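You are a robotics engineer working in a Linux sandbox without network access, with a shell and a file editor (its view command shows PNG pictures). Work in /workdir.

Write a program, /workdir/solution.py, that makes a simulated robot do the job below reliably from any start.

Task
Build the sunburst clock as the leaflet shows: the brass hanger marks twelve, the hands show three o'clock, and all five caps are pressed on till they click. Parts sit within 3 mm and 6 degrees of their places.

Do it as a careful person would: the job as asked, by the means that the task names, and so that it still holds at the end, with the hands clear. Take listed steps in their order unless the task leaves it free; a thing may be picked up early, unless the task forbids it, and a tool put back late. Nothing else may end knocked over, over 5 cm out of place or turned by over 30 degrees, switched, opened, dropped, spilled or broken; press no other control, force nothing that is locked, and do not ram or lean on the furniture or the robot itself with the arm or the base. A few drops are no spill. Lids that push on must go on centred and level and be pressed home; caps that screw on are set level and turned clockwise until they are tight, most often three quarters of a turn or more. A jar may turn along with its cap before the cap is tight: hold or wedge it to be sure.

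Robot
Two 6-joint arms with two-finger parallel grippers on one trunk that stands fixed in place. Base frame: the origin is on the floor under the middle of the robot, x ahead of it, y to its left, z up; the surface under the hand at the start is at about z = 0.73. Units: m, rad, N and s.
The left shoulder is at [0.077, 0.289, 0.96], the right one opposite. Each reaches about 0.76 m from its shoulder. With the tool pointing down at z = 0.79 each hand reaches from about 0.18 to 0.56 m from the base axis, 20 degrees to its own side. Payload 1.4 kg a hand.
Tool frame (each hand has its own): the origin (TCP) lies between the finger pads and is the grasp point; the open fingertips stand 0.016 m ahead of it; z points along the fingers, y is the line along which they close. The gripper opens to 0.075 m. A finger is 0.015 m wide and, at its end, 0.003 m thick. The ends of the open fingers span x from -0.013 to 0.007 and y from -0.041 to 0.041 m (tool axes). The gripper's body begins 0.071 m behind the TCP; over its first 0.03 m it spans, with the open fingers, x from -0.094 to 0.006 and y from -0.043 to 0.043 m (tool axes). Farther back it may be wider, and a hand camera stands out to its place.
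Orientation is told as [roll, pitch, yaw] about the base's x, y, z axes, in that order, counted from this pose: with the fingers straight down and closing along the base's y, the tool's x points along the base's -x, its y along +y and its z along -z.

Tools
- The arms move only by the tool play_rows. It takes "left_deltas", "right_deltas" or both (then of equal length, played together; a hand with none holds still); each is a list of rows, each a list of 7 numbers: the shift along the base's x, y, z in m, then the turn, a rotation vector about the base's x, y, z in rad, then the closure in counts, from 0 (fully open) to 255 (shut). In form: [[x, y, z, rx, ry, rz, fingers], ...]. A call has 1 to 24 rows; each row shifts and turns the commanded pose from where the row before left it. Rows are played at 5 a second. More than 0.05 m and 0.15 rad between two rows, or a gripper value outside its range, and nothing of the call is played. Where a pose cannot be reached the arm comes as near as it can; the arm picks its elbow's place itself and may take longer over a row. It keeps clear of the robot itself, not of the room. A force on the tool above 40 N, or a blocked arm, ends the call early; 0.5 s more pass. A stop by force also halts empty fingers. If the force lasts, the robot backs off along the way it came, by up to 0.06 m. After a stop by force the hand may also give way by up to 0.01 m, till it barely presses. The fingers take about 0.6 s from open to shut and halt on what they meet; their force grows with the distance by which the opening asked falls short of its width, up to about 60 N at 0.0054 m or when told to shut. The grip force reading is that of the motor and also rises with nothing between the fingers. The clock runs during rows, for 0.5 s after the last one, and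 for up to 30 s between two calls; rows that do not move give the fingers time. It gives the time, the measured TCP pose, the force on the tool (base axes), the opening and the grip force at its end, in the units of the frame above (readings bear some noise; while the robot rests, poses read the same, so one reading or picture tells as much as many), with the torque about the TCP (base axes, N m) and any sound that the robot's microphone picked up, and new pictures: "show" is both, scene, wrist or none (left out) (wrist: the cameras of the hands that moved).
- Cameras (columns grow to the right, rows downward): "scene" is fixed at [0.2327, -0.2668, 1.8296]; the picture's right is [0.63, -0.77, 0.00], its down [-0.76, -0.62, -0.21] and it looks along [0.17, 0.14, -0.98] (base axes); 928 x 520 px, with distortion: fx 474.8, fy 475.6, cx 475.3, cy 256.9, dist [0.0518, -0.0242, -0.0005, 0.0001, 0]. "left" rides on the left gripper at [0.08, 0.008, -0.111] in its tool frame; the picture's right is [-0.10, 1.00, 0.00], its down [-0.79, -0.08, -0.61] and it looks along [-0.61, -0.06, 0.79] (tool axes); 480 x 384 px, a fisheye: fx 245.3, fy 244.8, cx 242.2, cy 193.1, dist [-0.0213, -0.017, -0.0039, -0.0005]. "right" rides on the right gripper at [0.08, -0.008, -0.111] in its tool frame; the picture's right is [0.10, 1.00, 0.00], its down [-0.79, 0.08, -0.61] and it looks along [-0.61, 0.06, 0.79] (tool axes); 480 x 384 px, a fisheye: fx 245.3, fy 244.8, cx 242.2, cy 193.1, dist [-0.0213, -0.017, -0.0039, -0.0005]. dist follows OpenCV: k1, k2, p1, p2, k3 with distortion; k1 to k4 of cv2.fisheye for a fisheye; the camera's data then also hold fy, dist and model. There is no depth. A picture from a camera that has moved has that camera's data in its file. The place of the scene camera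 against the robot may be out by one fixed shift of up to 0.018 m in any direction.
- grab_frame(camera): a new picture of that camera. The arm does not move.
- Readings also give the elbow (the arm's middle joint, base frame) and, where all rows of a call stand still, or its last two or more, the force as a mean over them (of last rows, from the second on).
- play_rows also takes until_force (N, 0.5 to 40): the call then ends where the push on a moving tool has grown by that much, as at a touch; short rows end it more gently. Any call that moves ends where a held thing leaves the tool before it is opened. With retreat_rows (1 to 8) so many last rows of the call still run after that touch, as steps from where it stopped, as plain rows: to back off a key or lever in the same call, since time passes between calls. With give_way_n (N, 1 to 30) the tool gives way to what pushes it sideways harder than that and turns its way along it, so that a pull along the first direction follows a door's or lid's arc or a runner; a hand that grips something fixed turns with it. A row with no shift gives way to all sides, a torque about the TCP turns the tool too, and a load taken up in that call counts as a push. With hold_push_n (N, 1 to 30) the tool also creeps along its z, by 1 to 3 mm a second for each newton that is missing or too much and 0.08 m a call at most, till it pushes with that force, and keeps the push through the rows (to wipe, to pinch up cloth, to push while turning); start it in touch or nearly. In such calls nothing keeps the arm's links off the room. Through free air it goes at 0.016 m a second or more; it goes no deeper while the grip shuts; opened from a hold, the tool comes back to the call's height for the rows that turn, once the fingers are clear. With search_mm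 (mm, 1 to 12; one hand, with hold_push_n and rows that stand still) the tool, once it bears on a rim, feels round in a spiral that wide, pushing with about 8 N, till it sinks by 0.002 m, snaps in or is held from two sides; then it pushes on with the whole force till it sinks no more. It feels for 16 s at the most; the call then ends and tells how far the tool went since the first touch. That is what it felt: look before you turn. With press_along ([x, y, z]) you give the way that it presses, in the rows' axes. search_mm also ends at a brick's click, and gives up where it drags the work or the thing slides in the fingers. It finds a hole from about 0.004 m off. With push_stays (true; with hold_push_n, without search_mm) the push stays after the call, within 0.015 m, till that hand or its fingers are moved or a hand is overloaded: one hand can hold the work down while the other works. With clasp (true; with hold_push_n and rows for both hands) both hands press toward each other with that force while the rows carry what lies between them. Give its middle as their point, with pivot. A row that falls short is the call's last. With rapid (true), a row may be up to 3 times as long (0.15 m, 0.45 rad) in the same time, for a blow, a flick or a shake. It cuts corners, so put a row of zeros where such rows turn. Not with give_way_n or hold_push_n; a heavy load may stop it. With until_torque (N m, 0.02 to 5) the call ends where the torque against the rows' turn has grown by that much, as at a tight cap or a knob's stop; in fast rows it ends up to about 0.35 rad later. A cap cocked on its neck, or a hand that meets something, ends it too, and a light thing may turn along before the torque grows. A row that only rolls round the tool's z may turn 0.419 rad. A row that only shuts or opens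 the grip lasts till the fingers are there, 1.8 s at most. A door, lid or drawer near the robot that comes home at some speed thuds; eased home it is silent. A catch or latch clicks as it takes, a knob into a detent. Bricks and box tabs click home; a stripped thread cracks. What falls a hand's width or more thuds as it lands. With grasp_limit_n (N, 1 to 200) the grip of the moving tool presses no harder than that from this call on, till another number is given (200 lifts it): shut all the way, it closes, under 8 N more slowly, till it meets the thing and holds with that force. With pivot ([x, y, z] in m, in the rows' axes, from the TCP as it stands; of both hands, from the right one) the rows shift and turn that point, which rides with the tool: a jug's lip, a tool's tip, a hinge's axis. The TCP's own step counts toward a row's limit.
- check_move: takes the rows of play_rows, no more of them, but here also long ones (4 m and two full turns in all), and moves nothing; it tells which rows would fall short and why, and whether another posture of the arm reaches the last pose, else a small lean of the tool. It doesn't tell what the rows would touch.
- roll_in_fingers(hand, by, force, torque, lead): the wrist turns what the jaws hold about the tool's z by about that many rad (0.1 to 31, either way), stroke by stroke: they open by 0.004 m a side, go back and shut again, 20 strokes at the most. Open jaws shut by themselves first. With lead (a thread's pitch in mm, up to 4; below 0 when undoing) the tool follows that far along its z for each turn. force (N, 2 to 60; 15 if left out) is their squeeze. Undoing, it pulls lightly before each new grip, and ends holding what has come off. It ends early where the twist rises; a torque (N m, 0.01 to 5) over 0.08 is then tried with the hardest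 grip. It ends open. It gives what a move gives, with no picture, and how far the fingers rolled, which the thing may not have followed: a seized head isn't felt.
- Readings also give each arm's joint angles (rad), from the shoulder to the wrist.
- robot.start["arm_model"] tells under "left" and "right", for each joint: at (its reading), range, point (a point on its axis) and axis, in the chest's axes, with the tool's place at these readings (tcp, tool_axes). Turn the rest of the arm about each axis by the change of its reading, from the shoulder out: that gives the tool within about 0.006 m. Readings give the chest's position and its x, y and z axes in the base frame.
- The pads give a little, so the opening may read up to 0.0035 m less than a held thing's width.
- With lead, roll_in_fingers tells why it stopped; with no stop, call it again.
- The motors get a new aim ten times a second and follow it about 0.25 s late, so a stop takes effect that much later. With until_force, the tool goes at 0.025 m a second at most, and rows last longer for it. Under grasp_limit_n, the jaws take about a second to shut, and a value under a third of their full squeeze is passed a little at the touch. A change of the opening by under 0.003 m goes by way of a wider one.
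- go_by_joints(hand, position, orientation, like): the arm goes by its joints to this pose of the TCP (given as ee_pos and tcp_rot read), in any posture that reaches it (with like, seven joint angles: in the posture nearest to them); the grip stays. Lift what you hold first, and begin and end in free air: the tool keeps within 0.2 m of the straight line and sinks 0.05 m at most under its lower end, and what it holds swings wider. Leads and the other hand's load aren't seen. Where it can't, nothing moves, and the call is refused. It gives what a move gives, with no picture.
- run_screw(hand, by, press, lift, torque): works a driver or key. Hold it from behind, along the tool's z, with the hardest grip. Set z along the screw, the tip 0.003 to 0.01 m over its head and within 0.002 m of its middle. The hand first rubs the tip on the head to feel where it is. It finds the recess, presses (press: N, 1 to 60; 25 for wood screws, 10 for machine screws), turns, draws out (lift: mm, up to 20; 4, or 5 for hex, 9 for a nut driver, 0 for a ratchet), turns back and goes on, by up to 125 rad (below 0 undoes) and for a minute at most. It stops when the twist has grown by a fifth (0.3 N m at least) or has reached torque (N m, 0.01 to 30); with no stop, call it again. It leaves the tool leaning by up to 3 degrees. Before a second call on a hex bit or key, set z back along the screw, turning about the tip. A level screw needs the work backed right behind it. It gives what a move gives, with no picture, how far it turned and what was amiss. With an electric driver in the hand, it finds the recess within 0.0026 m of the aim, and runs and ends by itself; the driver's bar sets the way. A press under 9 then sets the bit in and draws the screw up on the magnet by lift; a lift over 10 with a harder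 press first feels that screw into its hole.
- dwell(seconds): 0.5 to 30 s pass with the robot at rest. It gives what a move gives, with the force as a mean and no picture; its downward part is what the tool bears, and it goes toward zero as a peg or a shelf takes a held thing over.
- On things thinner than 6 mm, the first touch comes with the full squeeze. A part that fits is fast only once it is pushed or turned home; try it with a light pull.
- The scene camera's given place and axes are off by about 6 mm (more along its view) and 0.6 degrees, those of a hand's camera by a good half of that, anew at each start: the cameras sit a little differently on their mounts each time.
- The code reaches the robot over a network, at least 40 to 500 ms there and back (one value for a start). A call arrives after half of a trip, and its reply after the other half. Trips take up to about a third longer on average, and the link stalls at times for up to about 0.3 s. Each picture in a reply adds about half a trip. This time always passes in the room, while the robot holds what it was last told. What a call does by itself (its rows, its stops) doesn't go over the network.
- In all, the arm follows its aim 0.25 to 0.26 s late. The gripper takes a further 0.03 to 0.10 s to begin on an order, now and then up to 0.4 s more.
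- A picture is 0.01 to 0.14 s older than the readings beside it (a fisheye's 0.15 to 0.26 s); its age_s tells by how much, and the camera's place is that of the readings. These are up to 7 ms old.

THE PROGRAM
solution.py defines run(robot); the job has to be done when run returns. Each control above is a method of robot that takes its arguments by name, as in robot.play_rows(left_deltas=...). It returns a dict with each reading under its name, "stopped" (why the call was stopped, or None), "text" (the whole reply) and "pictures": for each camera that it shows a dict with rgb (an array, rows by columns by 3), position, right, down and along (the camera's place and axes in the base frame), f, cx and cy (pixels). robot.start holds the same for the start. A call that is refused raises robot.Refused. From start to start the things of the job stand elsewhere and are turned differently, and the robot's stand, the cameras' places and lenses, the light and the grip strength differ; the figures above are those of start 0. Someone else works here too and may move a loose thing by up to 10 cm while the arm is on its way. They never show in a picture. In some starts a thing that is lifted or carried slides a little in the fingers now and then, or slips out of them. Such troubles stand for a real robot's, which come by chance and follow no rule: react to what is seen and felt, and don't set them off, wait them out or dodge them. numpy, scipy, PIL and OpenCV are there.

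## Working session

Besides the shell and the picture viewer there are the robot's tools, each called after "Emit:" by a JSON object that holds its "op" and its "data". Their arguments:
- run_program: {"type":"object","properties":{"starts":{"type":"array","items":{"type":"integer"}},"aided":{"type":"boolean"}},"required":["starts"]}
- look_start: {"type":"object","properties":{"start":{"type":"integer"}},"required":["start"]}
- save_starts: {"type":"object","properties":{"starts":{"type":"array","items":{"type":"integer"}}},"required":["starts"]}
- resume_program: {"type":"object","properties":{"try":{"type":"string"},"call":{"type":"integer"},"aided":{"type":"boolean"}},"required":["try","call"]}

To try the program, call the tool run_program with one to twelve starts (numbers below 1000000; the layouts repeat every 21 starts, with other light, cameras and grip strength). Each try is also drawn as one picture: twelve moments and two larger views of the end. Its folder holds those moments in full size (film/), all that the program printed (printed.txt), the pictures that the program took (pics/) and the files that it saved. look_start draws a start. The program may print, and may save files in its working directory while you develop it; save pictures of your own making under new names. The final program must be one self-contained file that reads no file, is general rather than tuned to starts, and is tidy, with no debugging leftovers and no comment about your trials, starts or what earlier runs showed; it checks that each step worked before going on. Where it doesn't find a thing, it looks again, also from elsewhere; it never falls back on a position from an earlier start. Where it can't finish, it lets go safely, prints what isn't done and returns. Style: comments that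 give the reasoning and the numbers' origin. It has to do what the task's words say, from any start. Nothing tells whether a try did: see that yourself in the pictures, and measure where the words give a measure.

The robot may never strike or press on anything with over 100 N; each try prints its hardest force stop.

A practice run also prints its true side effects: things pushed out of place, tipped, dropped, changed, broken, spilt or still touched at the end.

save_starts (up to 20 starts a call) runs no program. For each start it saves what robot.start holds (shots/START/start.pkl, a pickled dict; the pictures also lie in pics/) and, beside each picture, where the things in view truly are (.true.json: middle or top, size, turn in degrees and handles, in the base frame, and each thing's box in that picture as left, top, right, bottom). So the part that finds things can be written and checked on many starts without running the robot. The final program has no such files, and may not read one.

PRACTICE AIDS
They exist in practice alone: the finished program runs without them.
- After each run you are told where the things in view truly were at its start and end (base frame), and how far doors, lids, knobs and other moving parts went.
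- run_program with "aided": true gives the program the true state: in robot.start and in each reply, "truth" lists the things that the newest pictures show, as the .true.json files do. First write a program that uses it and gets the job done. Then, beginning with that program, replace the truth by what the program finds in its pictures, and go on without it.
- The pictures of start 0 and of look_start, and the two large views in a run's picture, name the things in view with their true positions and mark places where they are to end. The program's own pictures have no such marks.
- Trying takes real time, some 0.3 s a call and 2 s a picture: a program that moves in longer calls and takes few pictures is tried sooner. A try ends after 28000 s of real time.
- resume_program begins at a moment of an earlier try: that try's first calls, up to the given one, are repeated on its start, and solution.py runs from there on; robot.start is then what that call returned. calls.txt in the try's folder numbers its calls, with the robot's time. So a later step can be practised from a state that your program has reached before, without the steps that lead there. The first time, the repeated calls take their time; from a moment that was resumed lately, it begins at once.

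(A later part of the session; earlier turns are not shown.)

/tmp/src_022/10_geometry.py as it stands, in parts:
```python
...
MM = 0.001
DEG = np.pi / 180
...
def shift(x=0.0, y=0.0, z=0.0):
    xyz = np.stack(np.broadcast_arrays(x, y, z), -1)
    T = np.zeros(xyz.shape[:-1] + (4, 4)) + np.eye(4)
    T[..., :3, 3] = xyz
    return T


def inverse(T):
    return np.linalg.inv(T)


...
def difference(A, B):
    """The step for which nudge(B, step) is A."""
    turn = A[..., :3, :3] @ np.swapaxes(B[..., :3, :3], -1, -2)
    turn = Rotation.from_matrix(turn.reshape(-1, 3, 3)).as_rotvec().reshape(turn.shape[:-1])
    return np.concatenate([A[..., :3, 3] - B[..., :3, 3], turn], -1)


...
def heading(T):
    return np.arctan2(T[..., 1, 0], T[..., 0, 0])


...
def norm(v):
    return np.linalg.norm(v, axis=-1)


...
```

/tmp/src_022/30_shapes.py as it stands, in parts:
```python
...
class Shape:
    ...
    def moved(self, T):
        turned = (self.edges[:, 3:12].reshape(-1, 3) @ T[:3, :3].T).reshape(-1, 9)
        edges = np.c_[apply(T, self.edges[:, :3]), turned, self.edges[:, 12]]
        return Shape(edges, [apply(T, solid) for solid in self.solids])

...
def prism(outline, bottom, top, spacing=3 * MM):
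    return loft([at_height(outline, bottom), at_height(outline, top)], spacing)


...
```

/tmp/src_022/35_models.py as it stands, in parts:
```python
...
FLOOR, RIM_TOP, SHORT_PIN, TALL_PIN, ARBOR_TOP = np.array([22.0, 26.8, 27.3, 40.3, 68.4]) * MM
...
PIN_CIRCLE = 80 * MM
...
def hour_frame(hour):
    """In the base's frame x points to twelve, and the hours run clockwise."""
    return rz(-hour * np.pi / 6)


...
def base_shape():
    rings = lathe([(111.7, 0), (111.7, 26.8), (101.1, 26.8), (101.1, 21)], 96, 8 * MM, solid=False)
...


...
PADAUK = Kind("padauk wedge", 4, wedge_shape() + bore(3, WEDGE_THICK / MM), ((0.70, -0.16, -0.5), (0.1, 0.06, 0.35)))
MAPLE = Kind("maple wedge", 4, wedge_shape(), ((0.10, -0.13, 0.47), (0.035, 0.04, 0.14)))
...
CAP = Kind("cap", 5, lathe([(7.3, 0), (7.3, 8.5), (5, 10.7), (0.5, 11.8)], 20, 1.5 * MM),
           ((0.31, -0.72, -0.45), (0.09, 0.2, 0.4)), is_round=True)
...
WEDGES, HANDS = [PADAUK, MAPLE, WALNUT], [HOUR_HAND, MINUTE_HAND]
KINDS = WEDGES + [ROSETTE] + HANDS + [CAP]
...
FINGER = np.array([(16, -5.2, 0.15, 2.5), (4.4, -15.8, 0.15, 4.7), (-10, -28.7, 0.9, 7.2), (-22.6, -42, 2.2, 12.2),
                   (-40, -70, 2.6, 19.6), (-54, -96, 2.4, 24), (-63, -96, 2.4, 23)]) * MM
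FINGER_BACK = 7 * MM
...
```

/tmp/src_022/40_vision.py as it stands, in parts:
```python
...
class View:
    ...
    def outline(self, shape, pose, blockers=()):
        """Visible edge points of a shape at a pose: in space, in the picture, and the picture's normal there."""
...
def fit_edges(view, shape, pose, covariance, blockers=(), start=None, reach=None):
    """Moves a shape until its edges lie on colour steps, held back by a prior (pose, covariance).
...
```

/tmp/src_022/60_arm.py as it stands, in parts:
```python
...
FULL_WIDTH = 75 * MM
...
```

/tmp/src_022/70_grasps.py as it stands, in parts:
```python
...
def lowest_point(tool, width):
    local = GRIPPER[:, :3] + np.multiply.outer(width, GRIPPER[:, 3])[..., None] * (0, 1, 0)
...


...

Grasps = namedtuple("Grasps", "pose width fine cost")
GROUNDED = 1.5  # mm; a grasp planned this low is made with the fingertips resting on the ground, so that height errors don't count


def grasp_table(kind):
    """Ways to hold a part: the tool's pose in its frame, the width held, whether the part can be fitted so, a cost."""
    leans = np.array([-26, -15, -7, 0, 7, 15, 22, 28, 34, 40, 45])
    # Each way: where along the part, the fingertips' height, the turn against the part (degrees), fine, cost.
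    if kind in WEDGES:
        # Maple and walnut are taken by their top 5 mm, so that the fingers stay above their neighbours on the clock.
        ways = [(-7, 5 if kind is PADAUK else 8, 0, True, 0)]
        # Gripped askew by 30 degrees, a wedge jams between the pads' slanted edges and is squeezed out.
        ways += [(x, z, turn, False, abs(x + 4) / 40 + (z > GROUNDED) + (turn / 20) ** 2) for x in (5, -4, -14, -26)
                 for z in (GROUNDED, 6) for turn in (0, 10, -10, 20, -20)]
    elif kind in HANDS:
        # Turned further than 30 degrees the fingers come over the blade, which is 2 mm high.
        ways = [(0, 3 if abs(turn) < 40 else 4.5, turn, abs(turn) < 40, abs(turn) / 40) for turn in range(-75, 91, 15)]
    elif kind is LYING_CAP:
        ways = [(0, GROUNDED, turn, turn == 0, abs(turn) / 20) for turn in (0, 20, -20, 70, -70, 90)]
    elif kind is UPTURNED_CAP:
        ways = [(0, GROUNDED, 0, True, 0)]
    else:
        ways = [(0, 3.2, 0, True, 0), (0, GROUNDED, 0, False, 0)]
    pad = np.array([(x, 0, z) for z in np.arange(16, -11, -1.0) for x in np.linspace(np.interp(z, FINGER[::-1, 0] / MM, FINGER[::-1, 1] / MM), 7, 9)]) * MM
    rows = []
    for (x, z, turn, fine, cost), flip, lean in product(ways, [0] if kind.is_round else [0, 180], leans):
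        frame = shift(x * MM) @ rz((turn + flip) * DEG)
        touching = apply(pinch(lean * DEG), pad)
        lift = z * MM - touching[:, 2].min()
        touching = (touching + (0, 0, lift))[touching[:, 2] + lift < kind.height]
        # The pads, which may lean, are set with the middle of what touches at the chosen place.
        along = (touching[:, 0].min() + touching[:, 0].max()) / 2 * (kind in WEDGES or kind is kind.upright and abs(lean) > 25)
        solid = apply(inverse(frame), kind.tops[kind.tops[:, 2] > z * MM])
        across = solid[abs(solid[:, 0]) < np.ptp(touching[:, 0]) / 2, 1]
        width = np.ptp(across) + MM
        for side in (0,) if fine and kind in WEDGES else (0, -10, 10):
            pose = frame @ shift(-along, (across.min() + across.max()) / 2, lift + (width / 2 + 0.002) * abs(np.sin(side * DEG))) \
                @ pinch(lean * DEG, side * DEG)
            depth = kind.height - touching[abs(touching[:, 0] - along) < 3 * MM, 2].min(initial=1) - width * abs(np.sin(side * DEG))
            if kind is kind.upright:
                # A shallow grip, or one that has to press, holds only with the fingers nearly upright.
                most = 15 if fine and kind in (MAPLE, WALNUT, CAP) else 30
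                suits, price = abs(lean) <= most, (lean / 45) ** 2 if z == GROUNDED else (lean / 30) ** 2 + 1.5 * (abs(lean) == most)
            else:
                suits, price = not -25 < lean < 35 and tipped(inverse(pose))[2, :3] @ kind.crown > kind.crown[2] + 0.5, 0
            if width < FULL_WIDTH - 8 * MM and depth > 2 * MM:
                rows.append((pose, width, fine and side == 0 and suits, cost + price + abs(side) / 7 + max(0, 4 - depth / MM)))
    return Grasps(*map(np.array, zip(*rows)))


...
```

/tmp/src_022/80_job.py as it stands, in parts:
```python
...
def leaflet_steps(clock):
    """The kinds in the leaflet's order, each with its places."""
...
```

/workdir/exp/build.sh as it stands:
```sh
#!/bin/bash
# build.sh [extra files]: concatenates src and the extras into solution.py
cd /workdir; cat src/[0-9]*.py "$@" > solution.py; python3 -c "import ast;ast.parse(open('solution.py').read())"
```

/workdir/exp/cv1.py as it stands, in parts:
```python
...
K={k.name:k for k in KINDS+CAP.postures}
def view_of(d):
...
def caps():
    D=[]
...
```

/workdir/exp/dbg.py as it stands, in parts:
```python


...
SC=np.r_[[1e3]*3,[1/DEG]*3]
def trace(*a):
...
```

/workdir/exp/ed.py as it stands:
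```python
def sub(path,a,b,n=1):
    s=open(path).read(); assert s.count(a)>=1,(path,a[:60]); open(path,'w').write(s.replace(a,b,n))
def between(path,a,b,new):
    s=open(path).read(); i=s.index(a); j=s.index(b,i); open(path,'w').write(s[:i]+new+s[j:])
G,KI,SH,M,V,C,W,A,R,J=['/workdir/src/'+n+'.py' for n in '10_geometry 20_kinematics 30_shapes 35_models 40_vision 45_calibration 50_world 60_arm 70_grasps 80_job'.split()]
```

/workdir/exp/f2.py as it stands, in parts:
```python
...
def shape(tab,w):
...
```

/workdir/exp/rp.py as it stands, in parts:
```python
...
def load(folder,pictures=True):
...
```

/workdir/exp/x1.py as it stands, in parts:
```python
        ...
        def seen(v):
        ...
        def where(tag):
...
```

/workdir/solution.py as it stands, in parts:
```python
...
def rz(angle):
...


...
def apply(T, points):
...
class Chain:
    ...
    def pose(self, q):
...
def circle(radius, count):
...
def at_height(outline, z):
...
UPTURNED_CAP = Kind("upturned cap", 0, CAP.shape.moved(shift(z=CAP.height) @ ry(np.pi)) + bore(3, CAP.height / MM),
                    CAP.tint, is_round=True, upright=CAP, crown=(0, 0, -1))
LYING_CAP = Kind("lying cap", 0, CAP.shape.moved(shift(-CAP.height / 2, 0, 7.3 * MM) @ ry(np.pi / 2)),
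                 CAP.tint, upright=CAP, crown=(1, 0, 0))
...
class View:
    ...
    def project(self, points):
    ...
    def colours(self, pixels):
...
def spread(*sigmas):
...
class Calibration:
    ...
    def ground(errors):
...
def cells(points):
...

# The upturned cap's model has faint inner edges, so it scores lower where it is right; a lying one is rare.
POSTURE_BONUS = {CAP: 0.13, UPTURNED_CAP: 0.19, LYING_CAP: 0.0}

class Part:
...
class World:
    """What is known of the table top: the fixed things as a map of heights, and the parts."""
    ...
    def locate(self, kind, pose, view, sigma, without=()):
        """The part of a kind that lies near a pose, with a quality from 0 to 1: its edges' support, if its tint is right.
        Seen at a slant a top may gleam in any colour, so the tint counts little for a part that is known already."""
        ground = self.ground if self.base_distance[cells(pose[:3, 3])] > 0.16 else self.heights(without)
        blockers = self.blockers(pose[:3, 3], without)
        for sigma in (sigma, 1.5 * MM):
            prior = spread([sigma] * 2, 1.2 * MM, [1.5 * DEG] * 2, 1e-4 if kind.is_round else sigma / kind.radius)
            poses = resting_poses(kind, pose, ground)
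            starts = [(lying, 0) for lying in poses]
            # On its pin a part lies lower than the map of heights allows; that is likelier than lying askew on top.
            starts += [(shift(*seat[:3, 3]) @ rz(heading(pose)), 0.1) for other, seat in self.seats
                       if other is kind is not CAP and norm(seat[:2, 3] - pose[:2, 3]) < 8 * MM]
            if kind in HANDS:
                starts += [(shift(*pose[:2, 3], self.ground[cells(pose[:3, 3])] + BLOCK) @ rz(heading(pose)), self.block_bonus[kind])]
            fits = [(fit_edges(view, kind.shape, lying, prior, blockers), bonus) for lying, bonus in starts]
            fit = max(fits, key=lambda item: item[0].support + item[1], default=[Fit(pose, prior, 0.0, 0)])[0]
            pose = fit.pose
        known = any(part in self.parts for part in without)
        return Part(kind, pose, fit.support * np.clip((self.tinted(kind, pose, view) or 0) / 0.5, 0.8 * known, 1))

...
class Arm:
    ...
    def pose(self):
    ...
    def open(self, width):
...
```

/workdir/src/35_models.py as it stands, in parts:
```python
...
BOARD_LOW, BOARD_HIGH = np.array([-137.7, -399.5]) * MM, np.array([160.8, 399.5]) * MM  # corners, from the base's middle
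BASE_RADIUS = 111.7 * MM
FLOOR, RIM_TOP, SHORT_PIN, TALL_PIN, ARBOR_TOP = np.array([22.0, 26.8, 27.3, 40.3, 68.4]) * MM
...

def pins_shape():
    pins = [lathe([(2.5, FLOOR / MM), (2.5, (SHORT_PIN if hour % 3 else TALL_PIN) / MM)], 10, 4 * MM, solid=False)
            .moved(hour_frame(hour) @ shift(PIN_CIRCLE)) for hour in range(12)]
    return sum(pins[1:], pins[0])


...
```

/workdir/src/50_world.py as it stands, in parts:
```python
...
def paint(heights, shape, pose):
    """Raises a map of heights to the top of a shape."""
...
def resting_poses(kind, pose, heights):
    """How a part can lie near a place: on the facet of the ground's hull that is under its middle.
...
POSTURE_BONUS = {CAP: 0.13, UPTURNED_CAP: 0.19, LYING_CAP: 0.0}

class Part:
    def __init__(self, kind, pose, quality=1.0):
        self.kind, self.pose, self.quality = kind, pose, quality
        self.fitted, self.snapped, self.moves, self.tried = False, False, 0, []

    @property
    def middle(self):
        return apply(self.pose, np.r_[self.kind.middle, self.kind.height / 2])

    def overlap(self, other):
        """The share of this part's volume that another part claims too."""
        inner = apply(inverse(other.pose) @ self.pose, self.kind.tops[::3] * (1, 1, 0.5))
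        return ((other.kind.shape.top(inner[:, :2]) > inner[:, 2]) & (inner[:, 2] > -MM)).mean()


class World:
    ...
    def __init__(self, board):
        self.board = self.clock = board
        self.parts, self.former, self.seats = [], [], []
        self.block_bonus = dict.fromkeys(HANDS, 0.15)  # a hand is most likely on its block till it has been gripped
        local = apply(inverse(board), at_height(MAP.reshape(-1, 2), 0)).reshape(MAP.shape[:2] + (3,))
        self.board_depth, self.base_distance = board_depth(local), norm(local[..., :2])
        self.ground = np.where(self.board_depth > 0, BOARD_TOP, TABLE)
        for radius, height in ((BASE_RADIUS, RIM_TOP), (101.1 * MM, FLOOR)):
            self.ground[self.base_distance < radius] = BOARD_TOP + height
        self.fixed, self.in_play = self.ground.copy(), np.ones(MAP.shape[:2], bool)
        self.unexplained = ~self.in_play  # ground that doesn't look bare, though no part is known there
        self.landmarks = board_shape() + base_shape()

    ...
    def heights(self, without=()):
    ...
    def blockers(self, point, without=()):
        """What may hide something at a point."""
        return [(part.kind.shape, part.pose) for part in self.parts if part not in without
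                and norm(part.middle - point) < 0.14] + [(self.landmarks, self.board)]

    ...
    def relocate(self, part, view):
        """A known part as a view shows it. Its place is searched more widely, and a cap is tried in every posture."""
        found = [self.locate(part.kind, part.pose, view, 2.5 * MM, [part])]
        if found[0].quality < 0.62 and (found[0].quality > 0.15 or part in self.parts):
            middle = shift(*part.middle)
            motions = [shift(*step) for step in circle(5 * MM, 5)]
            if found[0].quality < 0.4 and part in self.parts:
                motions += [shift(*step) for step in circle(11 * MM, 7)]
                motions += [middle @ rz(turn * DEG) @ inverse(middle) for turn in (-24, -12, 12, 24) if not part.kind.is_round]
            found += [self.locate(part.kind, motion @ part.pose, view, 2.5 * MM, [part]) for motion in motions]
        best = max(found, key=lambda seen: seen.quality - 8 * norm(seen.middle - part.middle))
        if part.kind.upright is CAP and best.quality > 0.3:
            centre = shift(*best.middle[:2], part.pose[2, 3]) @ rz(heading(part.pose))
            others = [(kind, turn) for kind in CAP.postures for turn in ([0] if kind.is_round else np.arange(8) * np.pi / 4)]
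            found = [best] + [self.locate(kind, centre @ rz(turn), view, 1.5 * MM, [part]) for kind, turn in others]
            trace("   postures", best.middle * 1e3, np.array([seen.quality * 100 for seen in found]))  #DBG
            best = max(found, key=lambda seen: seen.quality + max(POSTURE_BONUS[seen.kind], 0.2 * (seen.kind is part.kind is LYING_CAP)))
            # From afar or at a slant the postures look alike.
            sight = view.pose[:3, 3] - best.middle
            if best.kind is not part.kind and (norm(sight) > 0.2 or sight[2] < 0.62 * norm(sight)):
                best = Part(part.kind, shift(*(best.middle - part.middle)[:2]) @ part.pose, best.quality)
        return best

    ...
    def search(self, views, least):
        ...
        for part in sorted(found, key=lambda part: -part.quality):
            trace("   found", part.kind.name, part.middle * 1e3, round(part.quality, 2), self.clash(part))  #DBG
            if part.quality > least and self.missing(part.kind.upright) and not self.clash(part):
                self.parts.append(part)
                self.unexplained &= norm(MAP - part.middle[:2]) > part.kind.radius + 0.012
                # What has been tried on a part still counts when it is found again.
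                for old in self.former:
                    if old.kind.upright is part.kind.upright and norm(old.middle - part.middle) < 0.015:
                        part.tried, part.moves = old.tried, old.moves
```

```bash
cd /workdir/exp; cat > e31.py <<'EOF'
from ed import *
sub(R,'''    leans = np.array([-26, -15, -7, 0, 7, 15, 22, 28, 34, 40, 45])
''','')
sub(R,'''        # Maple and walnut are taken by their top 5 mm, so that the fingers stay above their neighbours on the clock.
        ways = [(-7, 5 if kind is PADAUK else 8, 0, True, 0)]
''','''        # Maple and walnut are taken near their top, so that the fingers stay above their neighbours on the clock.
        ways = [(-7, z, 0, True, cost) for z, cost in ([(5, 0)] if kind is PADAUK else [(8, 0), (6.7, 0.3)]) + [(10, 0.5)]]
''')
between(R,'    pad = np.array([(x, 0, z)','        frame = shift(x * MM)','''    pad = np.array([(x, 0, z) for z in np.arange(16, -11, -0.5) * MM
                    for x in np.linspace(np.interp(z, FINGER[::-1, 0], FINGER[::-1, 1]), FINGER_BACK, 17)])
    rows = []
    for (x, z, turn, fine, cost), flip, lean in product(ways, [0] if kind.is_round else [0, 180], LEANS):
        if abs(lean) in (4, 11) and not (fine and kind in WEDGES):
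            continue
''')
between(R,'        for side in (0,) if fine and kind in WEDGES','            pose = frame @ shift(-along','''        # A wedge is pinched only where the pads end towards its wide end. Held by less than 3 mm there, it is squeezed out.
        outward = touching[:, 0] * np.cos(flip * DEG)
        pinching = outward > outward.max() - 5 * MM if kind in WEDGES else abs(touching[:, 0] - along) < 3 * MM
        for side in (0,) if fine and kind in WEDGES else (0, -10, 10):
''')
between(R,'            depth = kind.height - touching[abs(','            if kind is kind.upright:','''            depth = (kind.height - touching[pinching, 2].min(initial=1)) / MM
            shallow = 2 * (4.4 - depth) if kind in WEDGES else 4 - depth + width / MM * abs(np.sin(side * DEG))
''')
between(R,'            if width < FULL_WIDTH - 8 * MM and depth > 2 * MM:','    return Grasps(','''            if width < FULL_WIDTH - 8 * MM and shallow < (2.8 if kind in WEDGES else 2):
                rows.append((pose, width, fine and side == 0 and suits, cost + price + abs(side) / 7 + max(0, shallow)))
''')
sub(R,'''Grasps = namedtuple("Grasps", "pose width fine cost")
''','''Grasps = namedtuple("Grasps", "pose width fine cost")
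LEANS = (-26, -15, -11, -7, -4, 0, 4, 7, 11, 15, 22, 28, 34, 40, 45)
''')
EOF
python3 e31.py; sed -n '/^def grasp_table/,/return Grasps/p' ../src/70_grasps.py; ./build.sh exp/dbg.py; cat > g2.py <<'EOF'
from dv import *
for k in (PADAUK,MAPLE):
    t0=time.process_time(); T=grasp_table(k); print(k.name,len(T.cost),T.fine.sum(),time.process_time()-t0)
    o=[]
    for p,w,f,c in zip(*T):
        if f: o.append((round(lowest_point(p,w)*1e3,1),int(np.sign(p[1,1])),round(np.arcsin(p[0,2])*np.sign(p[1,1])/DEG),round(c,1)))
    for key in sorted({x[:2] for x in o}): print(key,' '.join('%d:%.1f'%x[2:] for x in o if x[:2]==key))
for k in KINDS[3:]+CAP.postures[1:]: T=grasp_table(k); print(k.name,len(T.cost),T.fine.sum())
EOF
python3 g2.py
```

```text
def grasp_table(kind):
    """Ways to hold a part: the tool's pose in its frame, the width held, whether the part can be fitted so, a cost."""
    # Each way: where along the part, the fingertips' height, the turn against the part (degrees), fine, cost.
    if kind in WEDGES:
        # Maple and walnut are taken near their top, so that the fingers stay above their neighbours on the clock.
        ways = [(-7, z, 0, True, cost) for z, cost in ([(5, 0)] if kind is PADAUK else [(8, 0), (6.7, 0.3)]) + [(10, 0.5)]]
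        # Gripped askew by 30 degrees, a wedge jams between the pads' slanted edges and is squeezed out.
        ways += [(x, z, turn, False, abs(x + 4) / 40 + (z > GROUNDED) + (turn / 20) ** 2) for x in (5, -4, -14, -26)
                 for z in (GROUNDED, 6) for turn in (0, 10, -10, 20, -20)]
    elif kind in HANDS:
        # Turned further than 30 degrees the fingers come over the blade, which is 2 mm high.
        ways = [(0, 3 if abs(turn) < 40 else 4.5, turn, abs(turn) < 40, abs(turn) / 40) for turn in range(-75, 91, 15)]
    elif kind is LYING_CAP:
        ways = [(0, GROUNDED, turn, turn == 0, abs(turn) / 20) for turn in (0, 20, -20, 70, -70, 90)]
    elif kind is UPTURNED_CAP:
        ways = [(0, GROUNDED, 0, True, 0)]
    else:
        ways = [(0, 3.2, 0, True, 0), (0, GROUNDED, 0, False, 0)]
    pad = np.array([(x, 0, z) for z in np.arange(16, -11, -0.5) * MM
                    for x in np.linspace(np.interp(z, FINGER[::-1, 0], FINGER[::-1, 1]), FINGER_BACK, 17)])
    rows = []
    for (x, z, turn, fine, cost), flip, lean in product(ways, [0] if kind.is_round else [0, 180], LEANS):
        if abs(lean) in (4, 11) and not (fine and kind in WEDGES):
            continue
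        frame = shift(x * MM) @ rz((turn + flip) * DEG)
        touching = apply(pinch(lean * DEG), pad)
        lift = z * MM - touching[:, 2].min()
        touching = (touching + (0, 0, lift))[touching[:, 2] + lift < kind.height]
        # The pads, which may lean, are set with the middle of what touches at the chosen place.
        along = (touching[:, 0].min() + touching[:, 0].max()) / 2 * (kind in WEDGES or kind is kind.upright and abs(lean) > 25)
        solid = apply(inverse(frame), kind.tops[kind.tops[:, 2] > z * MM])
        across = solid[abs(solid[:, 0]) < np.ptp(touching[:, 0]) / 2, 1]
        width = np.ptp(across) + MM
        # A wedge is pinched only where the pads end towards its wide end. Held by less than 3 mm there, it is squeezed out.
        outward = touching[:, 0] * np.cos(flip * DEG)
        pinching = outward > outward.max() - 5 * MM if kind in WEDGES else abs(touching[:, 0] - along) < 3 * MM
        for side in (0,) if fine and kind in WEDGES else (0, -10, 10):
            pose = frame @ shift(-along, (across.min() + across.max()) / 2, lift + (width / 2 + 0.002) * abs(np.sin(side * DEG))) \
                @ pinch(lean * DEG, side * DEG)
            depth = (kind.height - touching[pinching, 2].min(initial=1)) / MM
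            shallow = 2 * (4.4 - depth) if kind in WEDGES else 4 - depth + width / MM * abs(np.sin(side * DEG))
            if kind is kind.upright:
                # A shallow grip, or one that has to press, holds only with the fingers nearly upright.
                most = 15 if fine and kind in (MAPLE, WALNUT, CAP) else 30
                suits, price = abs(lean) <= most, (lean / 45) ** 2 if z == GROUNDED else (lean / 30) ** 2 + 1.5 * (abs(lean) == most)
            else:
                suits, price = not -25 < lean < 35 and tipped(inverse(pose))[2, :3] @ kind.crown > kind.crown[2] + 0.5, 0
            if width < FULL_WIDTH - 8 * MM and shallow < (2.8 if kind in WEDGES else 2):
                rows.append((pose, width, fine and side == 0 and suits, cost + price + abs(side) / 7 + max(0, shallow)))
    return Grasps(*map(np.array, zip(*rows)))
padauk wedge 2566 34 0.23453024899999997
(np.float64(5.0), -1) -26:0.8 -15:0.2 -11:0.1 -7:0.1 -4:0.0 0:0.0 4:0.0 7:0.1 11:0.1 15:0.2 22:0.5 28:0.9
(np.float64(5.0), 1) -11:0.9 -7:0.7 -4:0.0 0:0.0 4:0.0 7:0.1 11:0.1 15:0.2 22:0.5 28:0.9
(np.float64(10.0), -1) 0:3.2 4:3.2 7:3.3 11:3.3 15:3.4 22:3.7 28:4.1
(np.float64(10.0), 1) -15:3.4 -11:3.3 -7:3.3 -4:3.2 0:3.2
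maple wedge 2592 45 0.23376898000000002
(np.float64(6.7), -1) -15:2.1 -11:0.4 -7:0.4 -4:0.3 0:0.3 4:0.3 7:0.4 11:0.4 15:2.0
(np.float64(6.7), 1) -15:4.7 -11:1.4 -7:0.9 -4:0.3 0:0.3 4:0.3 7:0.4 11:0.4 15:2.9
(np.float64(8.0), -1) -15:4.4 -11:1.7 -7:0.6 -4:0.0 0:0.0 4:0.0 7:0.1 11:0.1 15:1.8
(np.float64(8.0), 1) -15:4.1 -11:1.3 -7:0.5 -4:0.0 0:0.0 4:0.2 7:1.2 11:2.3
(np.float64(10.0), -1) 0:3.2 4:3.2 7:3.3 11:3.3 15:4.9
(np.float64(10.0), 1) -15:4.9 -11:3.3 -7:3.3 -4:3.2 0:3.2
rosette 22 8
hour hand 364 80
minute hand 364 80
cap 66 5
upturned cap 33 3
lying cap 396 3
```

```bash
cd /workdir/exp; cat > e32.py <<'EOF'
from ed import *
between(R,'        # A wedge is pinched only where','        for side in (0,) if fine and kind in WEDGES','''        # A wedge is pinched only where the pads end towards its wide end. Held by less than 3 mm there, it is squeezed out.
        outward = touching[:, 0] * np.cos(flip * DEG)
        shortfall = max(0, 4.4 - (kind.height - touching[outward > outward.max() - 5 * MM, 2].min()) / MM) * (kind in WEDGES)
''')
between(R,'            depth = (kind.height - touching[pinching','            if kind is kind.upright:','''            depth = kind.height - touching[abs(touching[:, 0] - along) < 3 * MM, 2].min(initial=1) - width * abs(np.sin(side * DEG))
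''')
between(R,'            if width < FULL_WIDTH - 8 * MM and shallow <','    return Grasps(','''            if width < FULL_WIDTH - 8 * MM and depth > 2 * MM and shortfall < 1.4:
                price += cost + abs(side) / 7 + max(2 * shortfall, 4 - depth / MM)
                rows.append((pose, width, fine and side == 0 and suits, price))
''')
EOF
python3 e32.py; ./build.sh exp/dbg.py; python3 g2.py
```

```text
padauk wedge 1676 34 0.244920005
(np.float64(5.0), -1) -26:0.8 -15:0.2 -11:0.1 -7:0.1 -4:0.0 0:0.0 4:0.0 7:0.1 11:0.1 15:0.2 22:0.5 28:0.9
(np.float64(5.0), 1) -11:0.9 -7:0.7 -4:0.0 0:0.0 4:0.0 7:0.1 11:0.1 15:0.2 22:0.5 28:0.9
(np.float64(10.0), -1) 0:3.2 4:3.2 7:3.3 11:3.3 15:3.4 22:3.7 28:4.1
(np.float64(10.0), 1) -15:3.4 -11:3.3 -7:3.3 -4:3.2 0:3.2
maple wedge 1702 45 0.25511516199999995
(np.float64(6.7), -1) -15:2.1 -11:0.4 -7:0.4 -4:0.3 0:0.3 4:0.3 7:0.4 11:0.4 15:2.0
(np.float64(6.7), 1) -15:4.7 -11:1.4 -7:0.9 -4:0.3 0:0.3 4:0.3 7:0.4 11:0.4 15:2.9
(np.float64(8.0), -1) -15:4.4 -11:1.7 -7:0.6 -4:0.0 0:0.0 4:0.0 7:0.1 11:0.1 15:1.8
(np.float64(8.0), 1) -15:4.1 -11:1.3 -7:0.5 -4:0.0 0:0.0 4:0.2 7:1.2 11:2.3
(np.float64(10.0), -1) 0:3.2 4:3.2 7:3.3 11:3.3 15:4.9
(np.float64(10.0), 1) -15:4.9 -11:3.3 -7:3.3 -4:3.2 0:3.2
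rosette 22 8
hour hand 364 80
minute hand 364 80
cap 66 5
upturned cap 33 3
lying cap 396 3
```

```bash
cd /workdir/exp; cat > e33.py <<'EOF'
from ed import *
sub(W,'''# The upturned cap's model has faint inner edges, so it scores lower where it is right; a lying one is rare.
''','''def hole_contrast(view, top):
    """How much darker the middle of a cap's top is than the ring round it, in units of that ring's unevenness."""
    middles = top + at_height(np.mgrid[-2:3, -2:3].reshape(2, -1).T * 0.75 * MM, 0)[:, None]
    ring, hole = (np.log(view.colours(view.project(middles + at_height(points, 0))).mean(-1).clip(0) + 8)
                  for points in (circle(5.2 * MM, 16), np.vstack([circle(2 * MM, 8), circle(MM, 4)])))
    level = np.median(ring, 1, keepdims=True)
    return (np.percentile(level - hole, 70, axis=1) / (abs(ring - level).mean(1) + 0.05)).max()


# The upturned cap's model has faint inner edges, so it scores lower where it is right; a lying one is rare.
''')
sub(W,'prior = spread([sigma] * 2, 1.2 * MM, [1.5 * DEG] * 2,','prior = spread([sigma] * 2, ZS * MM, [1.5 * DEG] * 2,')
EOF
python3 e33.py; ./build.sh exp/dbg.py; cat > cv3.py <<'EOF'
from cv1 import *
import solution as S
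D=pickle.load(open('/tmp/caps.pkl','rb'))
lab={i:'c' for i in range(len(D))}; lab.update({i:'u' for i in list(range(75,82))+[85,86,87,88]}); lab.update({i:'l' for i in (16,82,83,84)})
for S.ZS in (1.2,0.5):
  rows=[]
  for i,d in enumerate(D):
    v=view_of(d); board,clock,_=pickle.load(open(f"/tmp/cv/{d['run']}.pkl",'rb')); W=World(board); z=d['before'][1][2,3]
    centre=shift(*d['mid'][:2],z); W.parts=[Part(K[n],T) for n,T,f in d['parts']]; me=Part(CAP,centre); W.parts.append(me)
    c,u=(W.locate(k,centre,v,1.5*MM,[me]) for k in (CAP,UPTURNED_CAP)); l=max((W.locate(LYING_CAP,centre@rz(t),v,1.5*MM,[me]) for t in np.arange(8)*np.pi/4),key=lambda p:p.quality)
    b=max(hole_contrast(v,apply(p.pose,np.array([0,0,CAP.height]))) for p in (c,u))
    rows.append((i,c.quality,u.quality-c.quality,l.quality-c.quality,b,(c.pose[2,3]-W.ground[cells(c.middle)])*1e3,d['dist'],d['steep']))
  R=np.array(rows); L=np.array([lab[i] for i in range(len(D))]); np.set_printoptions(precision=2)
  s=R[:,2]+R[:,4]/40
  print(S.ZS,'upright pct\n',np.percentile(np.c_[R,s][L=='c'][:,[1,2,3,4,5,8]],[0,5,50,90,97,100],axis=0))
  for i in np.where(L!='c')[0]: print(L[i],R[i,1:],'%.2f'%s[i])
EOF
OMP_NUM_THREADS=1 python3 cv3.py
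```

```text
1.2 upright pct
 [[ 0.47 -0.3  -0.32  0.1  -1.14 -0.24]
 [ 0.53 -0.28 -0.28  0.4  -0.67 -0.23]
 [ 0.77 -0.23 -0.18  1.92 -0.02 -0.19]
 [ 0.85 -0.16 -0.01  3.12  0.6  -0.11]
 [ 0.87 -0.12  0.02  3.36  1.1  -0.06]
 [ 0.92 -0.07  0.07  5.9  14.42 -0.02]]
l [ 0.65 -0.12  0.01  2.7  -0.34  0.15  0.88] -0.05
u [ 0.77 -0.13 -0.27 15.93  1.41  0.15  0.94] 0.27
u [ 0.64 -0.1  -0.2  16.97  1.33  0.16  0.9 ] 0.33
u [ 0.78 -0.14 -0.28  8.69  0.82  0.16  0.9 ] 0.08
u [ 0.79 -0.12 -0.28 11.82  1.65  0.15  0.87] 0.17
u [ 0.75 -0.18 -0.28  8.61  0.81  0.16  0.9 ] 0.04
u [ 0.73 -0.16 -0.26  7.62  0.83  0.16  0.9 ] 0.03
u [ 0.76 -0.15 -0.29  4.63  0.5   0.16  0.91] -0.03
l [ 0.44 -0.02  0.21  1.08 -0.08  0.15  0.92] 0.01
l [ 0.37 -0.04  0.26  0.09  0.26  0.16  0.99] -0.04
l [ 0.32 -0.01  0.37  1.21 -0.34  0.15  1.  ] 0.02
u [ 0.49  0.2   0.07 21.11  3.41  0.15  0.74] 0.73
u [ 0.53 -0.01 -0.14  3.36  1.02  0.16  0.85] 0.08
u [ 0.62  0.05 -0.04  8.96  0.79  0.17  0.82] 0.27
u [ 0.57 -0.05 -0.24  2.55 -0.1   0.16  0.91] 0.01
0.5 upright pct
 [[ 0.46 -0.36 -0.32  0.1  -0.22 -0.32]
 [ 0.52 -0.31 -0.29  0.39 -0.19 -0.26]
 [ 0.76 -0.25 -0.19  1.92 -0.01 -0.2 ]
 [ 0.85 -0.17 -0.01  3.13  0.16 -0.11]
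 [ 0.87 -0.11  0.03  3.3   0.3  -0.06]
 [ 0.92 -0.05  0.05  5.7  13.45 -0.03]]
l [ 0.65 -0.12  0.01  2.7  -0.09  0.15  0.88] -0.06
u [ 0.72 -0.08 -0.24 15.78  0.38  0.15  0.94] 0.31
u [ 0.62 -0.08 -0.18 16.64  0.36  0.16  0.9 ] 0.34
u [ 0.76 -0.12 -0.26  8.43  0.22  0.16  0.9 ] 0.09
u [ 0.74 -0.06 -0.22 11.79  0.49  0.15  0.87] 0.23
u [ 0.74 -0.17 -0.26  8.65  0.22  0.16  0.9 ] 0.05
u [ 0.71 -0.14 -0.25  7.51  0.22  0.16  0.9 ] 0.05
u [ 0.75 -0.14 -0.28  4.59  0.14  0.16  0.91] -0.02
l [ 0.44 -0.04  0.19  1.07 -0.01  0.15  0.92] -0.01
l [ 0.37 -0.04  0.26  0.15  0.06  0.16  0.99] -0.03
l [ 0.33 -0.03  0.35  1.25 -0.09  0.15  1.  ] -0.00
u [ 0.37  0.3   0.11 20.85  1.02  0.15  0.74] 0.82
u [ 0.51  0.01 -0.12  3.34  0.26  0.16  0.85] 0.10
u [ 0.61  0.06 -0.05  8.97  0.14  0.17  0.82] 0.29
u [ 0.57 -0.06 -0.24  2.46 -0.03  0.16  0.91] -0.00
```

```bash
cd /workdir/exp; cat > e34.py <<'EOF'
from ed import *
sub(W,'prior = spread([sigma] * 2, ZS * MM, [1.5 * DEG] * 2, 1e-4 if kind.is_round else sigma / kind.radius)',
 '''# A cap is too small for its size in the picture to tell its height.
            prior = spread([sigma] * 2, (0.5 if kind.upright is CAP else 1.2) * MM, [1.5 * DEG] * 2, 1e-4 if kind.is_round else sigma / kind.radius)''')
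between(W,"# The upturned cap's model has faint inner edges","class Part:",'')
between(W,"            best = max(found, key=lambda seen: seen.quality + max(POSTURE_BONUS","            # From afar",'''            # An upturned cap's edges are faint, but its hole tells it. A cap rarely lies on its side, unless it was laid so.
            hole = max(hole_contrast(view, apply(seen.pose, np.r_[0, 0, CAP.height])) for seen in found[1:3])
            bonus = {CAP: 0.09 - 0.06 * part.doubted, UPTURNED_CAP: 0.13 + hole / 40, LYING_CAP: 0.16 * (part.kind is LYING_CAP)}
            trace("   hole", hole)  #DBG
            best = max(found, key=lambda seen: seen.quality + bonus[seen.kind])
''')
sub(W,'''        self.fitted, self.snapped, self.moves, self.tried = False, False, 0, []
''','''        self.fitted = self.snapped = self.doubted = False  # in its place; pressed home; wouldn't go on its pin
        self.moves, self.tried = 0, []  # how often it was laid out, and the grasps tried since
''')
sub(W,'part.tried, part.moves = old.tried, old.moves','part.tried, part.moves, part.doubted = old.tried, old.moves, old.doubted')
sub(W,'''< 0.14] + [(self.landmarks, self.board)]''','''< 0.14] + [(self.landmarks, self.board), (Rim, self.board)]''')
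sub(M,'''def pins_shape():''','''class Rim:
    """The base's rim, as a thing that hides what lies low behind it."""

    @staticmethod
    def hides(eye, points):
        crossing = points + (eye - points) * ((RIM_TOP - points[:, 2]) / (eye[2] - points[:, 2]))[:, None]
        return (points[:, 2] < RIM_TOP - MM) & (norm(points[:, :2]) < RIM_RADIUS) & (norm(crossing[:, :2]) > RIM_RADIUS)


def pins_shape():''')
sub(M,'BASE_RADIUS = 111.7 * MM','BASE_RADIUS, RIM_RADIUS = 111.7 * MM, 101.1 * MM  # the rim\'s outer and inner side')
sub(W,'(101.1 * MM, FLOOR)','(RIM_RADIUS, FLOOR)')
EOF
python3 e34.py; ./build.sh exp/dbg.py; cat cv0.py; cat rec.py; cat rp.py | head -50
```

```text
# replays runs and stores every relocate() on a cap and every seat/confirm view
import sys,os,pickle,copy; ver=sys.argv[1]; sys.path[:0]=['/tmp/old'+ver,'/workdir/exp']
import rp, solution as S, numpy as np, cv2, multiprocessing as mp
cv2.setNumThreads(1)
def one(run):
    R=rp.Replay('/workdir/runs/'+run); S.STATE['robot']=R; B=S.Builder(R); out=[]; rel=REL
    def relocate(self,part,view):
        seen=rel(self,part,view)
        onbase=self.base_distance[S.cells(part.middle)]<S.BASE_RADIUS
        if (part.kind.upright is S.CAP and seen.quality>0.3 or onbase) and (part in self.parts or part.kind.upright is S.CAP):
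            lens={k:v for k,v in view.lens.items() if k!='rgb'}
            out.append(dict(call=R.calls,known=part in self.parts,before=(part.kind.name,part.pose.copy()),kind=seen.kind.name,pose=seen.pose,q=seen.quality,lens=lens,vpose=view.pose.copy(),white=view.white,free=np.packbits(view.free),onbase=onbase,
                parts=[(p.kind.name,p.pose.copy(),p.fitted) for p in self.parts if p is not part]))
        return seen
    S.World.relocate=relocate
    try: B.build()
    except BaseException as e: print(run,repr(e)[:80],R.calls,len(R.L))
    pickle.dump((B.world.board,B.world.clock,out),open(f'/tmp/cv/{run}.pkl','wb')); print(run,len(out),flush=True)
REL=S.World.relocate
with mp.Pool(2,maxtasksperchild=1) as P: P.map(one,sys.argv[2:],1)


# ---- development only: records every call and reply so that a run can be replayed offline
class Recorder:
    def __init__(self, robot):
        import pickle
        self._robot, self._file, self._dump = robot, open('log.pkl', 'wb'), pickle.dump
        self.Refused, self.start = robot.Refused, robot.start
        self.truth = robot.start.get('truth'); self.calls = 0; self.clock = 0
        self._save('start', {}, robot.start)

    def _save(self, name, kw, reply):
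        if isinstance(reply, dict):
            reply = dict(reply)
            reply['pictures'] = {k: dict(p, rgb=int(p['rgb'].sum())) for k, p in (reply.get('pictures') or {}).items()}
        self._dump((name, kw, reply), self._file); self._file.flush()

    def __getattr__(self, name):
        def call(**kw):
            self.calls += 1
            try:
                reply = getattr(self._robot, name)(**kw)
            except self.Refused as e:
                self._save(name, kw, str(e)); raise
            self._save(name, kw, reply)
            self.truth = reply.get('truth') or self.truth; self.clock = reply.get('clock', self.clock)
            return reply
        return call


_run = run


def run(robot):
    import time
    cv2.setNumThreads(1)
    try:
        STATE['robot']=Recorder(robot); _run(STATE['robot'])
    except SystemExit as e:
        print("cut off", e)
    finally:
        print('cpu %.0f' % time.process_time())
import pickle,glob,cv2,numpy as np,os
def load(folder,pictures=True):
    L=[]; f=open(folder+'/log.pkl','rb')
    while True:
        try: L.append(pickle.load(f))
        except EOFError: break
    if pictures:
        files=sorted(glob.glob(folder+'/pics/*.png')); by={}
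        for n in files:
            im=cv2.imread(n)[:,:,::-1].copy(); by[int(im.sum())]=(im,n)
        for _,_,r in L:
            if isinstance(r,dict):
                for p in r['pictures'].values(): p['rgb'],p['file']=by.get(p['rgb'],(None,None))
    return L
class End(BaseException): pass
class Replay:
    class Refused(Exception): pass
    def __init__(s,folder):
        s.L=load(folder); s.start=s.L[0][2]; s.calls=0; s.truth=s.start.get('truth'); s.clock=0
    def __getattr__(s,name):
        def call(**kw):
            s.calls+=1
            if s.calls>=len(s.L): raise End('log ends')
            n,k,r=s.L[s.calls]
            if n!=name or ('show' in k)!=('show' in kw): raise End(f'call {s.calls}: {name} {list(kw)} but log has {n} {list(k)}')
            if isinstance(r,str): raise s.Refused(r)
            s.truth=r.get('truth') or s.truth; s.clock=r.get('clock',s.clock)
            return r
        return call
```

```bash
cd /workdir/exp; grep -h cpu ../runs/022_start*/printed.txt | tr '\n' ' '; echo; cat > cv4.py <<'EOF'
from cv1 import *
import rp, multiprocessing as mp
cv2.setNumThreads(1)
def one(f):
    run=os.path.basename(f)[:-4]; board,clock,D=pickle.load(open(f,'rb')); L=rp.load('/workdir/runs/'+run,False); rows=[]
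    W=World(board); W.clock=clock; W.landmarks+=pins_shape().moved(inverse(board)@clock)
    for thing in [base_shape()] + [prism(circle(2.5 * MM, 8), FLOOR, SHORT_PIN if hour % 3 else TALL_PIN).moved(hour_frame(hour) @ shift(PIN_CIRCLE)) for hour in range(12)]: paint(W.fixed, thing, clock)
    W.seats=[(k,g.pose) for k,gs in leaflet_steps(clock) for g in gs] if not hasattr(W,'goals') else W.seats
    for d in D:
        k=K[d['before'][0]]
        if not d['onbase'] or k.upright is CAP or d['lens']['file'] is None: continue
        v=view_of(d); W.parts=[]
        for n,T,fit in d['parts']:
            p=Part(K[n],T); p.fitted=fit
            if fit and p.kind in WEDGES: g=min((g for kk,g in W.seats if kk is p.kind),key=lambda g:norm(g[:3,3]-T[:3,3])); p.pose=g@rz(heading(inverse(g)@T))
            W.parts.append(p)
        me=Part(k,d['before'][1]); W.parts.append(me); s=W.relocate(me,v)
        tr=[t for t in L[d['call']][2].get('truth') or [] if k.name.split()[0] in t['name']]; t=min(tr,key=lambda t:norm(np.array(t['centre'])-me.middle),default=None)
        g=min((g for kk,g in W.seats if kk is k),key=lambda g:norm(g[:3,3]-me.pose[:3,3]))
        tz=t['centre'][2]*1e3 if t else 0
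        rows.append((run[4:],d['call'],k.name[:6],tz,d['q'],difference(d['pose'],g)*SC,s.quality,difference(s.pose,g)*SC))
    return rows
if __name__=='__main__':
    with mp.Pool(2) as P: R=sum(P.map(one,[f for f in sorted(glob.glob('/tmp/cv/022*.pkl')) if 'start0.' not in f and 'start13' not in f]),[])
    pickle.dump(R,open('/tmp/cv4.pkl','wb'))
    for name,z in (('padauk',768),('maple ',768),('walnut',768),('rosett',780),('hour h',789),('minute',798)):
        S_=[r for r in R if r[2]==name and abs(r[3]-z)<0.6]
        if not S_: continue
        A=np.array([(r[4],norm(r[5][:2]),r[5][2],r[6],norm(r[7][:2]),r[7][2],abs(r[7][5])) for r in S_]); np.set_printoptions(precision=2)
        print(name,len(A),'seated: q xy z | q xy z turn'); print(np.percentile(A,[0,10,50,90,100],axis=0))
    np.set_printoptions(precision=1)
    for r in R:
        seated=abs(r[3]-dict(padauk=768,walnut=768,rosett=780,minute=798).get(r[2],768 if 'map' in r[2] else 789))<0.6
        ok=max(norm(r[7][:2]),abs(r[7][2]))<3 and r[6]>0.42
        if seated!=ok: print(*r[:4],'q %.2f'%r[4],r[5][[0,1,2,5]],'-> q %.2f'%r[6],r[7][[0,1,2,5]])
EOF
ls /tmp/cv; OMP_NUM_THREADS=1 python3 cv4.py
```

```text
cpu 152 cpu 77 cpu 48 cpu 39 cpu 61 cpu 41 cpu 43 cpu 37 cpu 54 cpu 49 cpu 54 cpu 62 
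020_start10.pkl
020_start12.pkl
020_start16.pkl
020_start19.pkl
020_start2.pkl
020_start3.pkl
020_start4.pkl
020_start5.pkl
020_start6.pkl
020_start7.pkl
020_start8.pkl
020_start9.pkl
022_start0.pkl
022_start11.pkl
022_start13.pkl
022_start14.pkl
022_start15.pkl
022_start17.pkl
022_start2.pkl
022_start20.pkl
022_start4.pkl
022_start5.pkl
022_start7.pkl
022_start9.pkl
padauk 40 seated: q xy z | q xy z turn
[[ 0.49  0.13 -1.87  0.55  0.1  -1.87  0.  ]
 [ 0.55  0.24 -1.16  0.6   0.22 -1.    0.04]
 [ 0.65  0.58 -0.72  0.67  0.55 -0.43  0.17]
 [ 0.74  1.15  0.31  0.74  1.15  0.31  0.39]
 [ 0.77  1.85  0.56  0.77  1.85  0.48  0.9 ]]
maple  43 seated: q xy z | q xy z turn
[[ 0.19  0.1  -0.92  0.19  0.23 -1.11  0.01]
 [ 0.72  0.33 -0.62  0.65  0.32 -0.79  0.03]
 [ 0.84  0.62 -0.18  0.88  0.57  0.03  0.28]
 [ 0.91  1.26  0.51  0.93  1.8   0.53  1.5 ]
 [ 0.92 48.29 17.04  0.94 49.8  16.26 64.42]]
walnut 36 seated: q xy z | q xy z turn
[[ 0.57  0.16 -1.76  0.6   0.19 -1.84  0.01]
 [ 0.66  0.4  -1.14  0.7   0.44 -0.63  0.08]
 [ 0.76  1.07  0.76  0.78  1.03  0.81  0.28]
 [ 0.84  2.06  3.11  0.84  1.97  3.24  1.15]
 [ 0.86  2.49  8.02  0.86  2.23  8.08  2.16]]
rosett 6 seated: q xy z | q xy z turn
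[[ 0.67  0.21 -0.16  0.67  0.21 -0.16  0.  ]
 [ 0.67  0.24 -0.11  0.67  0.24 -0.11  7.5 ]
 [ 0.71  0.49  0.09  0.71  0.49  0.08 45.  ]
 [ 0.75  0.87  0.24  0.73  0.88  0.23 82.5 ]
 [ 0.76  1.03  0.24  0.73  1.03  0.24 90.  ]]
hour h 6 seated: q xy z | q xy z turn
[[0.63 0.12 0.34 0.63 0.12 0.34 0.01]
 [0.63 0.14 0.64 0.63 0.14 0.64 0.02]
 [0.64 0.18 1.18 0.64 0.18 1.18 0.17]
 [0.68 0.38 1.39 0.68 0.38 1.39 0.28]
 [0.69 0.52 1.4  0.69 0.52 1.4  0.32]]
minute 6 seated: q xy z | q xy z turn
[[ 0.43  1.22 -0.37  0.43  1.22 -0.37  0.01]
 [ 0.44  1.54 -0.36  0.44  1.54 -0.36  0.15]
 [ 0.49  2.1  -0.3   0.49  2.1  -0.3   0.53]
 [ 0.52  2.5  -0.21  0.52  2.5  -0.21  1.88]
 [ 0.53  2.76 -0.17  0.53  2.76 -0.17  2.24]]
start11 553 maple  768.0 q 0.91 [ 0.1  0.  -0.2 -0.2] -> q 0.52 [-2.1 -3.   8.6 -0.7]
start14 394 walnut 768.0 q 0.63 [ 0.1 -0.4  1.4  0.3] -> q 0.78 [-0.9  1.1  3.   0.3]
start15 445 walnut 768.0 q 0.72 [-0.3  0.2  3.5 -0. ] -> q 0.71 [-0.3  0.2  3.5 -0. ]
start15 632 walnut 768.0 q 0.80 [ 1.6 -1.4  8.  -0. ] -> q 0.77 [ 1.5 -1.5  8.1  0. ]
start4 450 walnut 768.0 q 0.81 [-1.3  1.5  7.4 -0.1] -> q 0.80 [-1.3  1.6  7.5 -0. ]
start4 453 walnut 768.0 q 0.74 [-1.1  1.3  5.9 -0.1] -> q 0.73 [-1.1  1.4  6.  -0.1]
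start5 520 maple  768.0 q 0.19 [46.7 12.5 17.  62.7] -> q 0.19 [48.1 12.8 16.3 64.4]
```

```bash
cd /workdir/exp; cat > cv5.py <<'EOF'
from cv1 import *
def setup(run,call):
    board,clock,D=pickle.load(open(f'/tmp/cv/022_start{run}.pkl','rb'))
    W=World(board); W.clock=clock; W.landmarks+=pins_shape().moved(inverse(board)@clock)
    for thing in [base_shape()] + [prism(circle(2.5 * MM, 8), FLOOR, SHORT_PIN if hour % 3 else TALL_PIN).moved(hour_frame(hour) @ shift(PIN_CIRCLE)) for hour in range(12)]: paint(W.fixed, thing, clock)
    W.seats=[(k,g.pose) for k,gs in leaflet_steps(clock) for g in gs]
    d=[d for d in D if d['call']==call][0]; k=K[d['before'][0]]; v=view_of(d)
    for n,T,fit in d['parts']:
        p=Part(K[n],T); p.fitted=fit
        if fit and p.kind in WEDGES: g=min((g for kk,g in W.seats if kk is p.kind),key=lambda g:norm(g[:3,3]-T[:3,3])); p.pose=g@rz(heading(inverse(g)@T))
        W.parts.append(p)
    me=Part(k,d['before'][1]); W.parts.append(me); g=min((g for kk,g in W.seats if kk is k),key=lambda g:norm(g[:3,3]-me.pose[:3,3]))
    return W,v,me,g
def draw(v,shape,T,bl,pt,half=80,sc=2.5):
    im=cv2.resize((255*(v.rgb[:,:,::-1]/255)**.7).astype(np.uint8),None,fx=sc,fy=sc,interpolation=cv2.INTER_CUBIC)
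    for u in v.outline(shape,T,bl)[1]: cv2.circle(im,tuple(np.round(((u+.5)*sc-.5)*8).astype(int).tolist()),8,(0,255,0),-1,cv2.LINE_AA,3)
    h=int(half*sc); u=np.clip((v.project(pt)*sc).astype(int),h,[im.shape[1]-h,im.shape[0]-h]); return im[u[1]-h:u[1]+h,u[0]-h:u[0]+h]
if __name__=='__main__':
    rows=[]
    for run,call in ((4,450),(15,445),(11,553)):
        W,v,me,g=setup(run,call); bl=W.blockers(me.middle,[me]); s=W.relocate(me,v); pt=apply(g,np.array([-.015,0,.01]))
        prior=spread([1.5*MM]*2,1.2*MM,[1.5*DEG]*2,1.5*MM/me.kind.radius); f=fit_edges(v,me.kind.shape,g,prior,bl)
        print(run,call,difference(me.pose,g)*SC,'seat fit',round(f.support,2),f.count,difference(f.pose,g)*SC,'best',round(s.quality,2),difference(s.pose,g)*SC,[difference(p,g)*SC for p in resting_poses(me.kind,g,W.heights([me]))])
        rows.append(np.hstack([draw(v,me.kind.shape,T,bl,pt) for T in (g,f.pose,s.pose)]))
    cv2.imwrite('/workdir/view/m.png',np.vstack(rows))
EOF
OMP_NUM_THREADS=1 python3 cv5.py
```

```text
4 450 [0. 0. 0. 0. 0. 0.] seat fit 0.65 97 [-0.15 -0.55 -0.07 -1.95  1.22 -1.23] best 0.8 [-1.28  1.6   7.54 -0.43  0.02 -0.02] [array([  0.1 ,  -0.18,   5.77,  -6.03, -10.3 ,   0.53]), array([  0.2 ,  -0.35,   5.73, -10.95,  -6.36,   0.  ]), array([  0.08,  -0.11,   5.81, -13.94,  -3.54,  -0.48])]
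15 445 [0. 0. 0. 0. 0. 0.] seat fit 0.71 97 [-0.27  0.19  3.5  -1.69 -0.6  -0.03] best 0.71 [-0.28  0.17  3.47 -1.71 -0.57 -0.01] [array([  0.07,  -0.13,   8.18, -14.01,   6.97,  -1.  ])]
11 553 [-19.59   6.65  12.5    0.42   1.31  -0.2 ] seat fit 0.89 70 [ 0.2   0.06 -0.32  0.63 -0.67 -0.21] best 0.52 [-2.12 -2.96  8.65 -1.97  1.02 -0.74] [array([ 0.  ,  0.  , 13.05,  0.  ,  0.  , -0.  ])]
```

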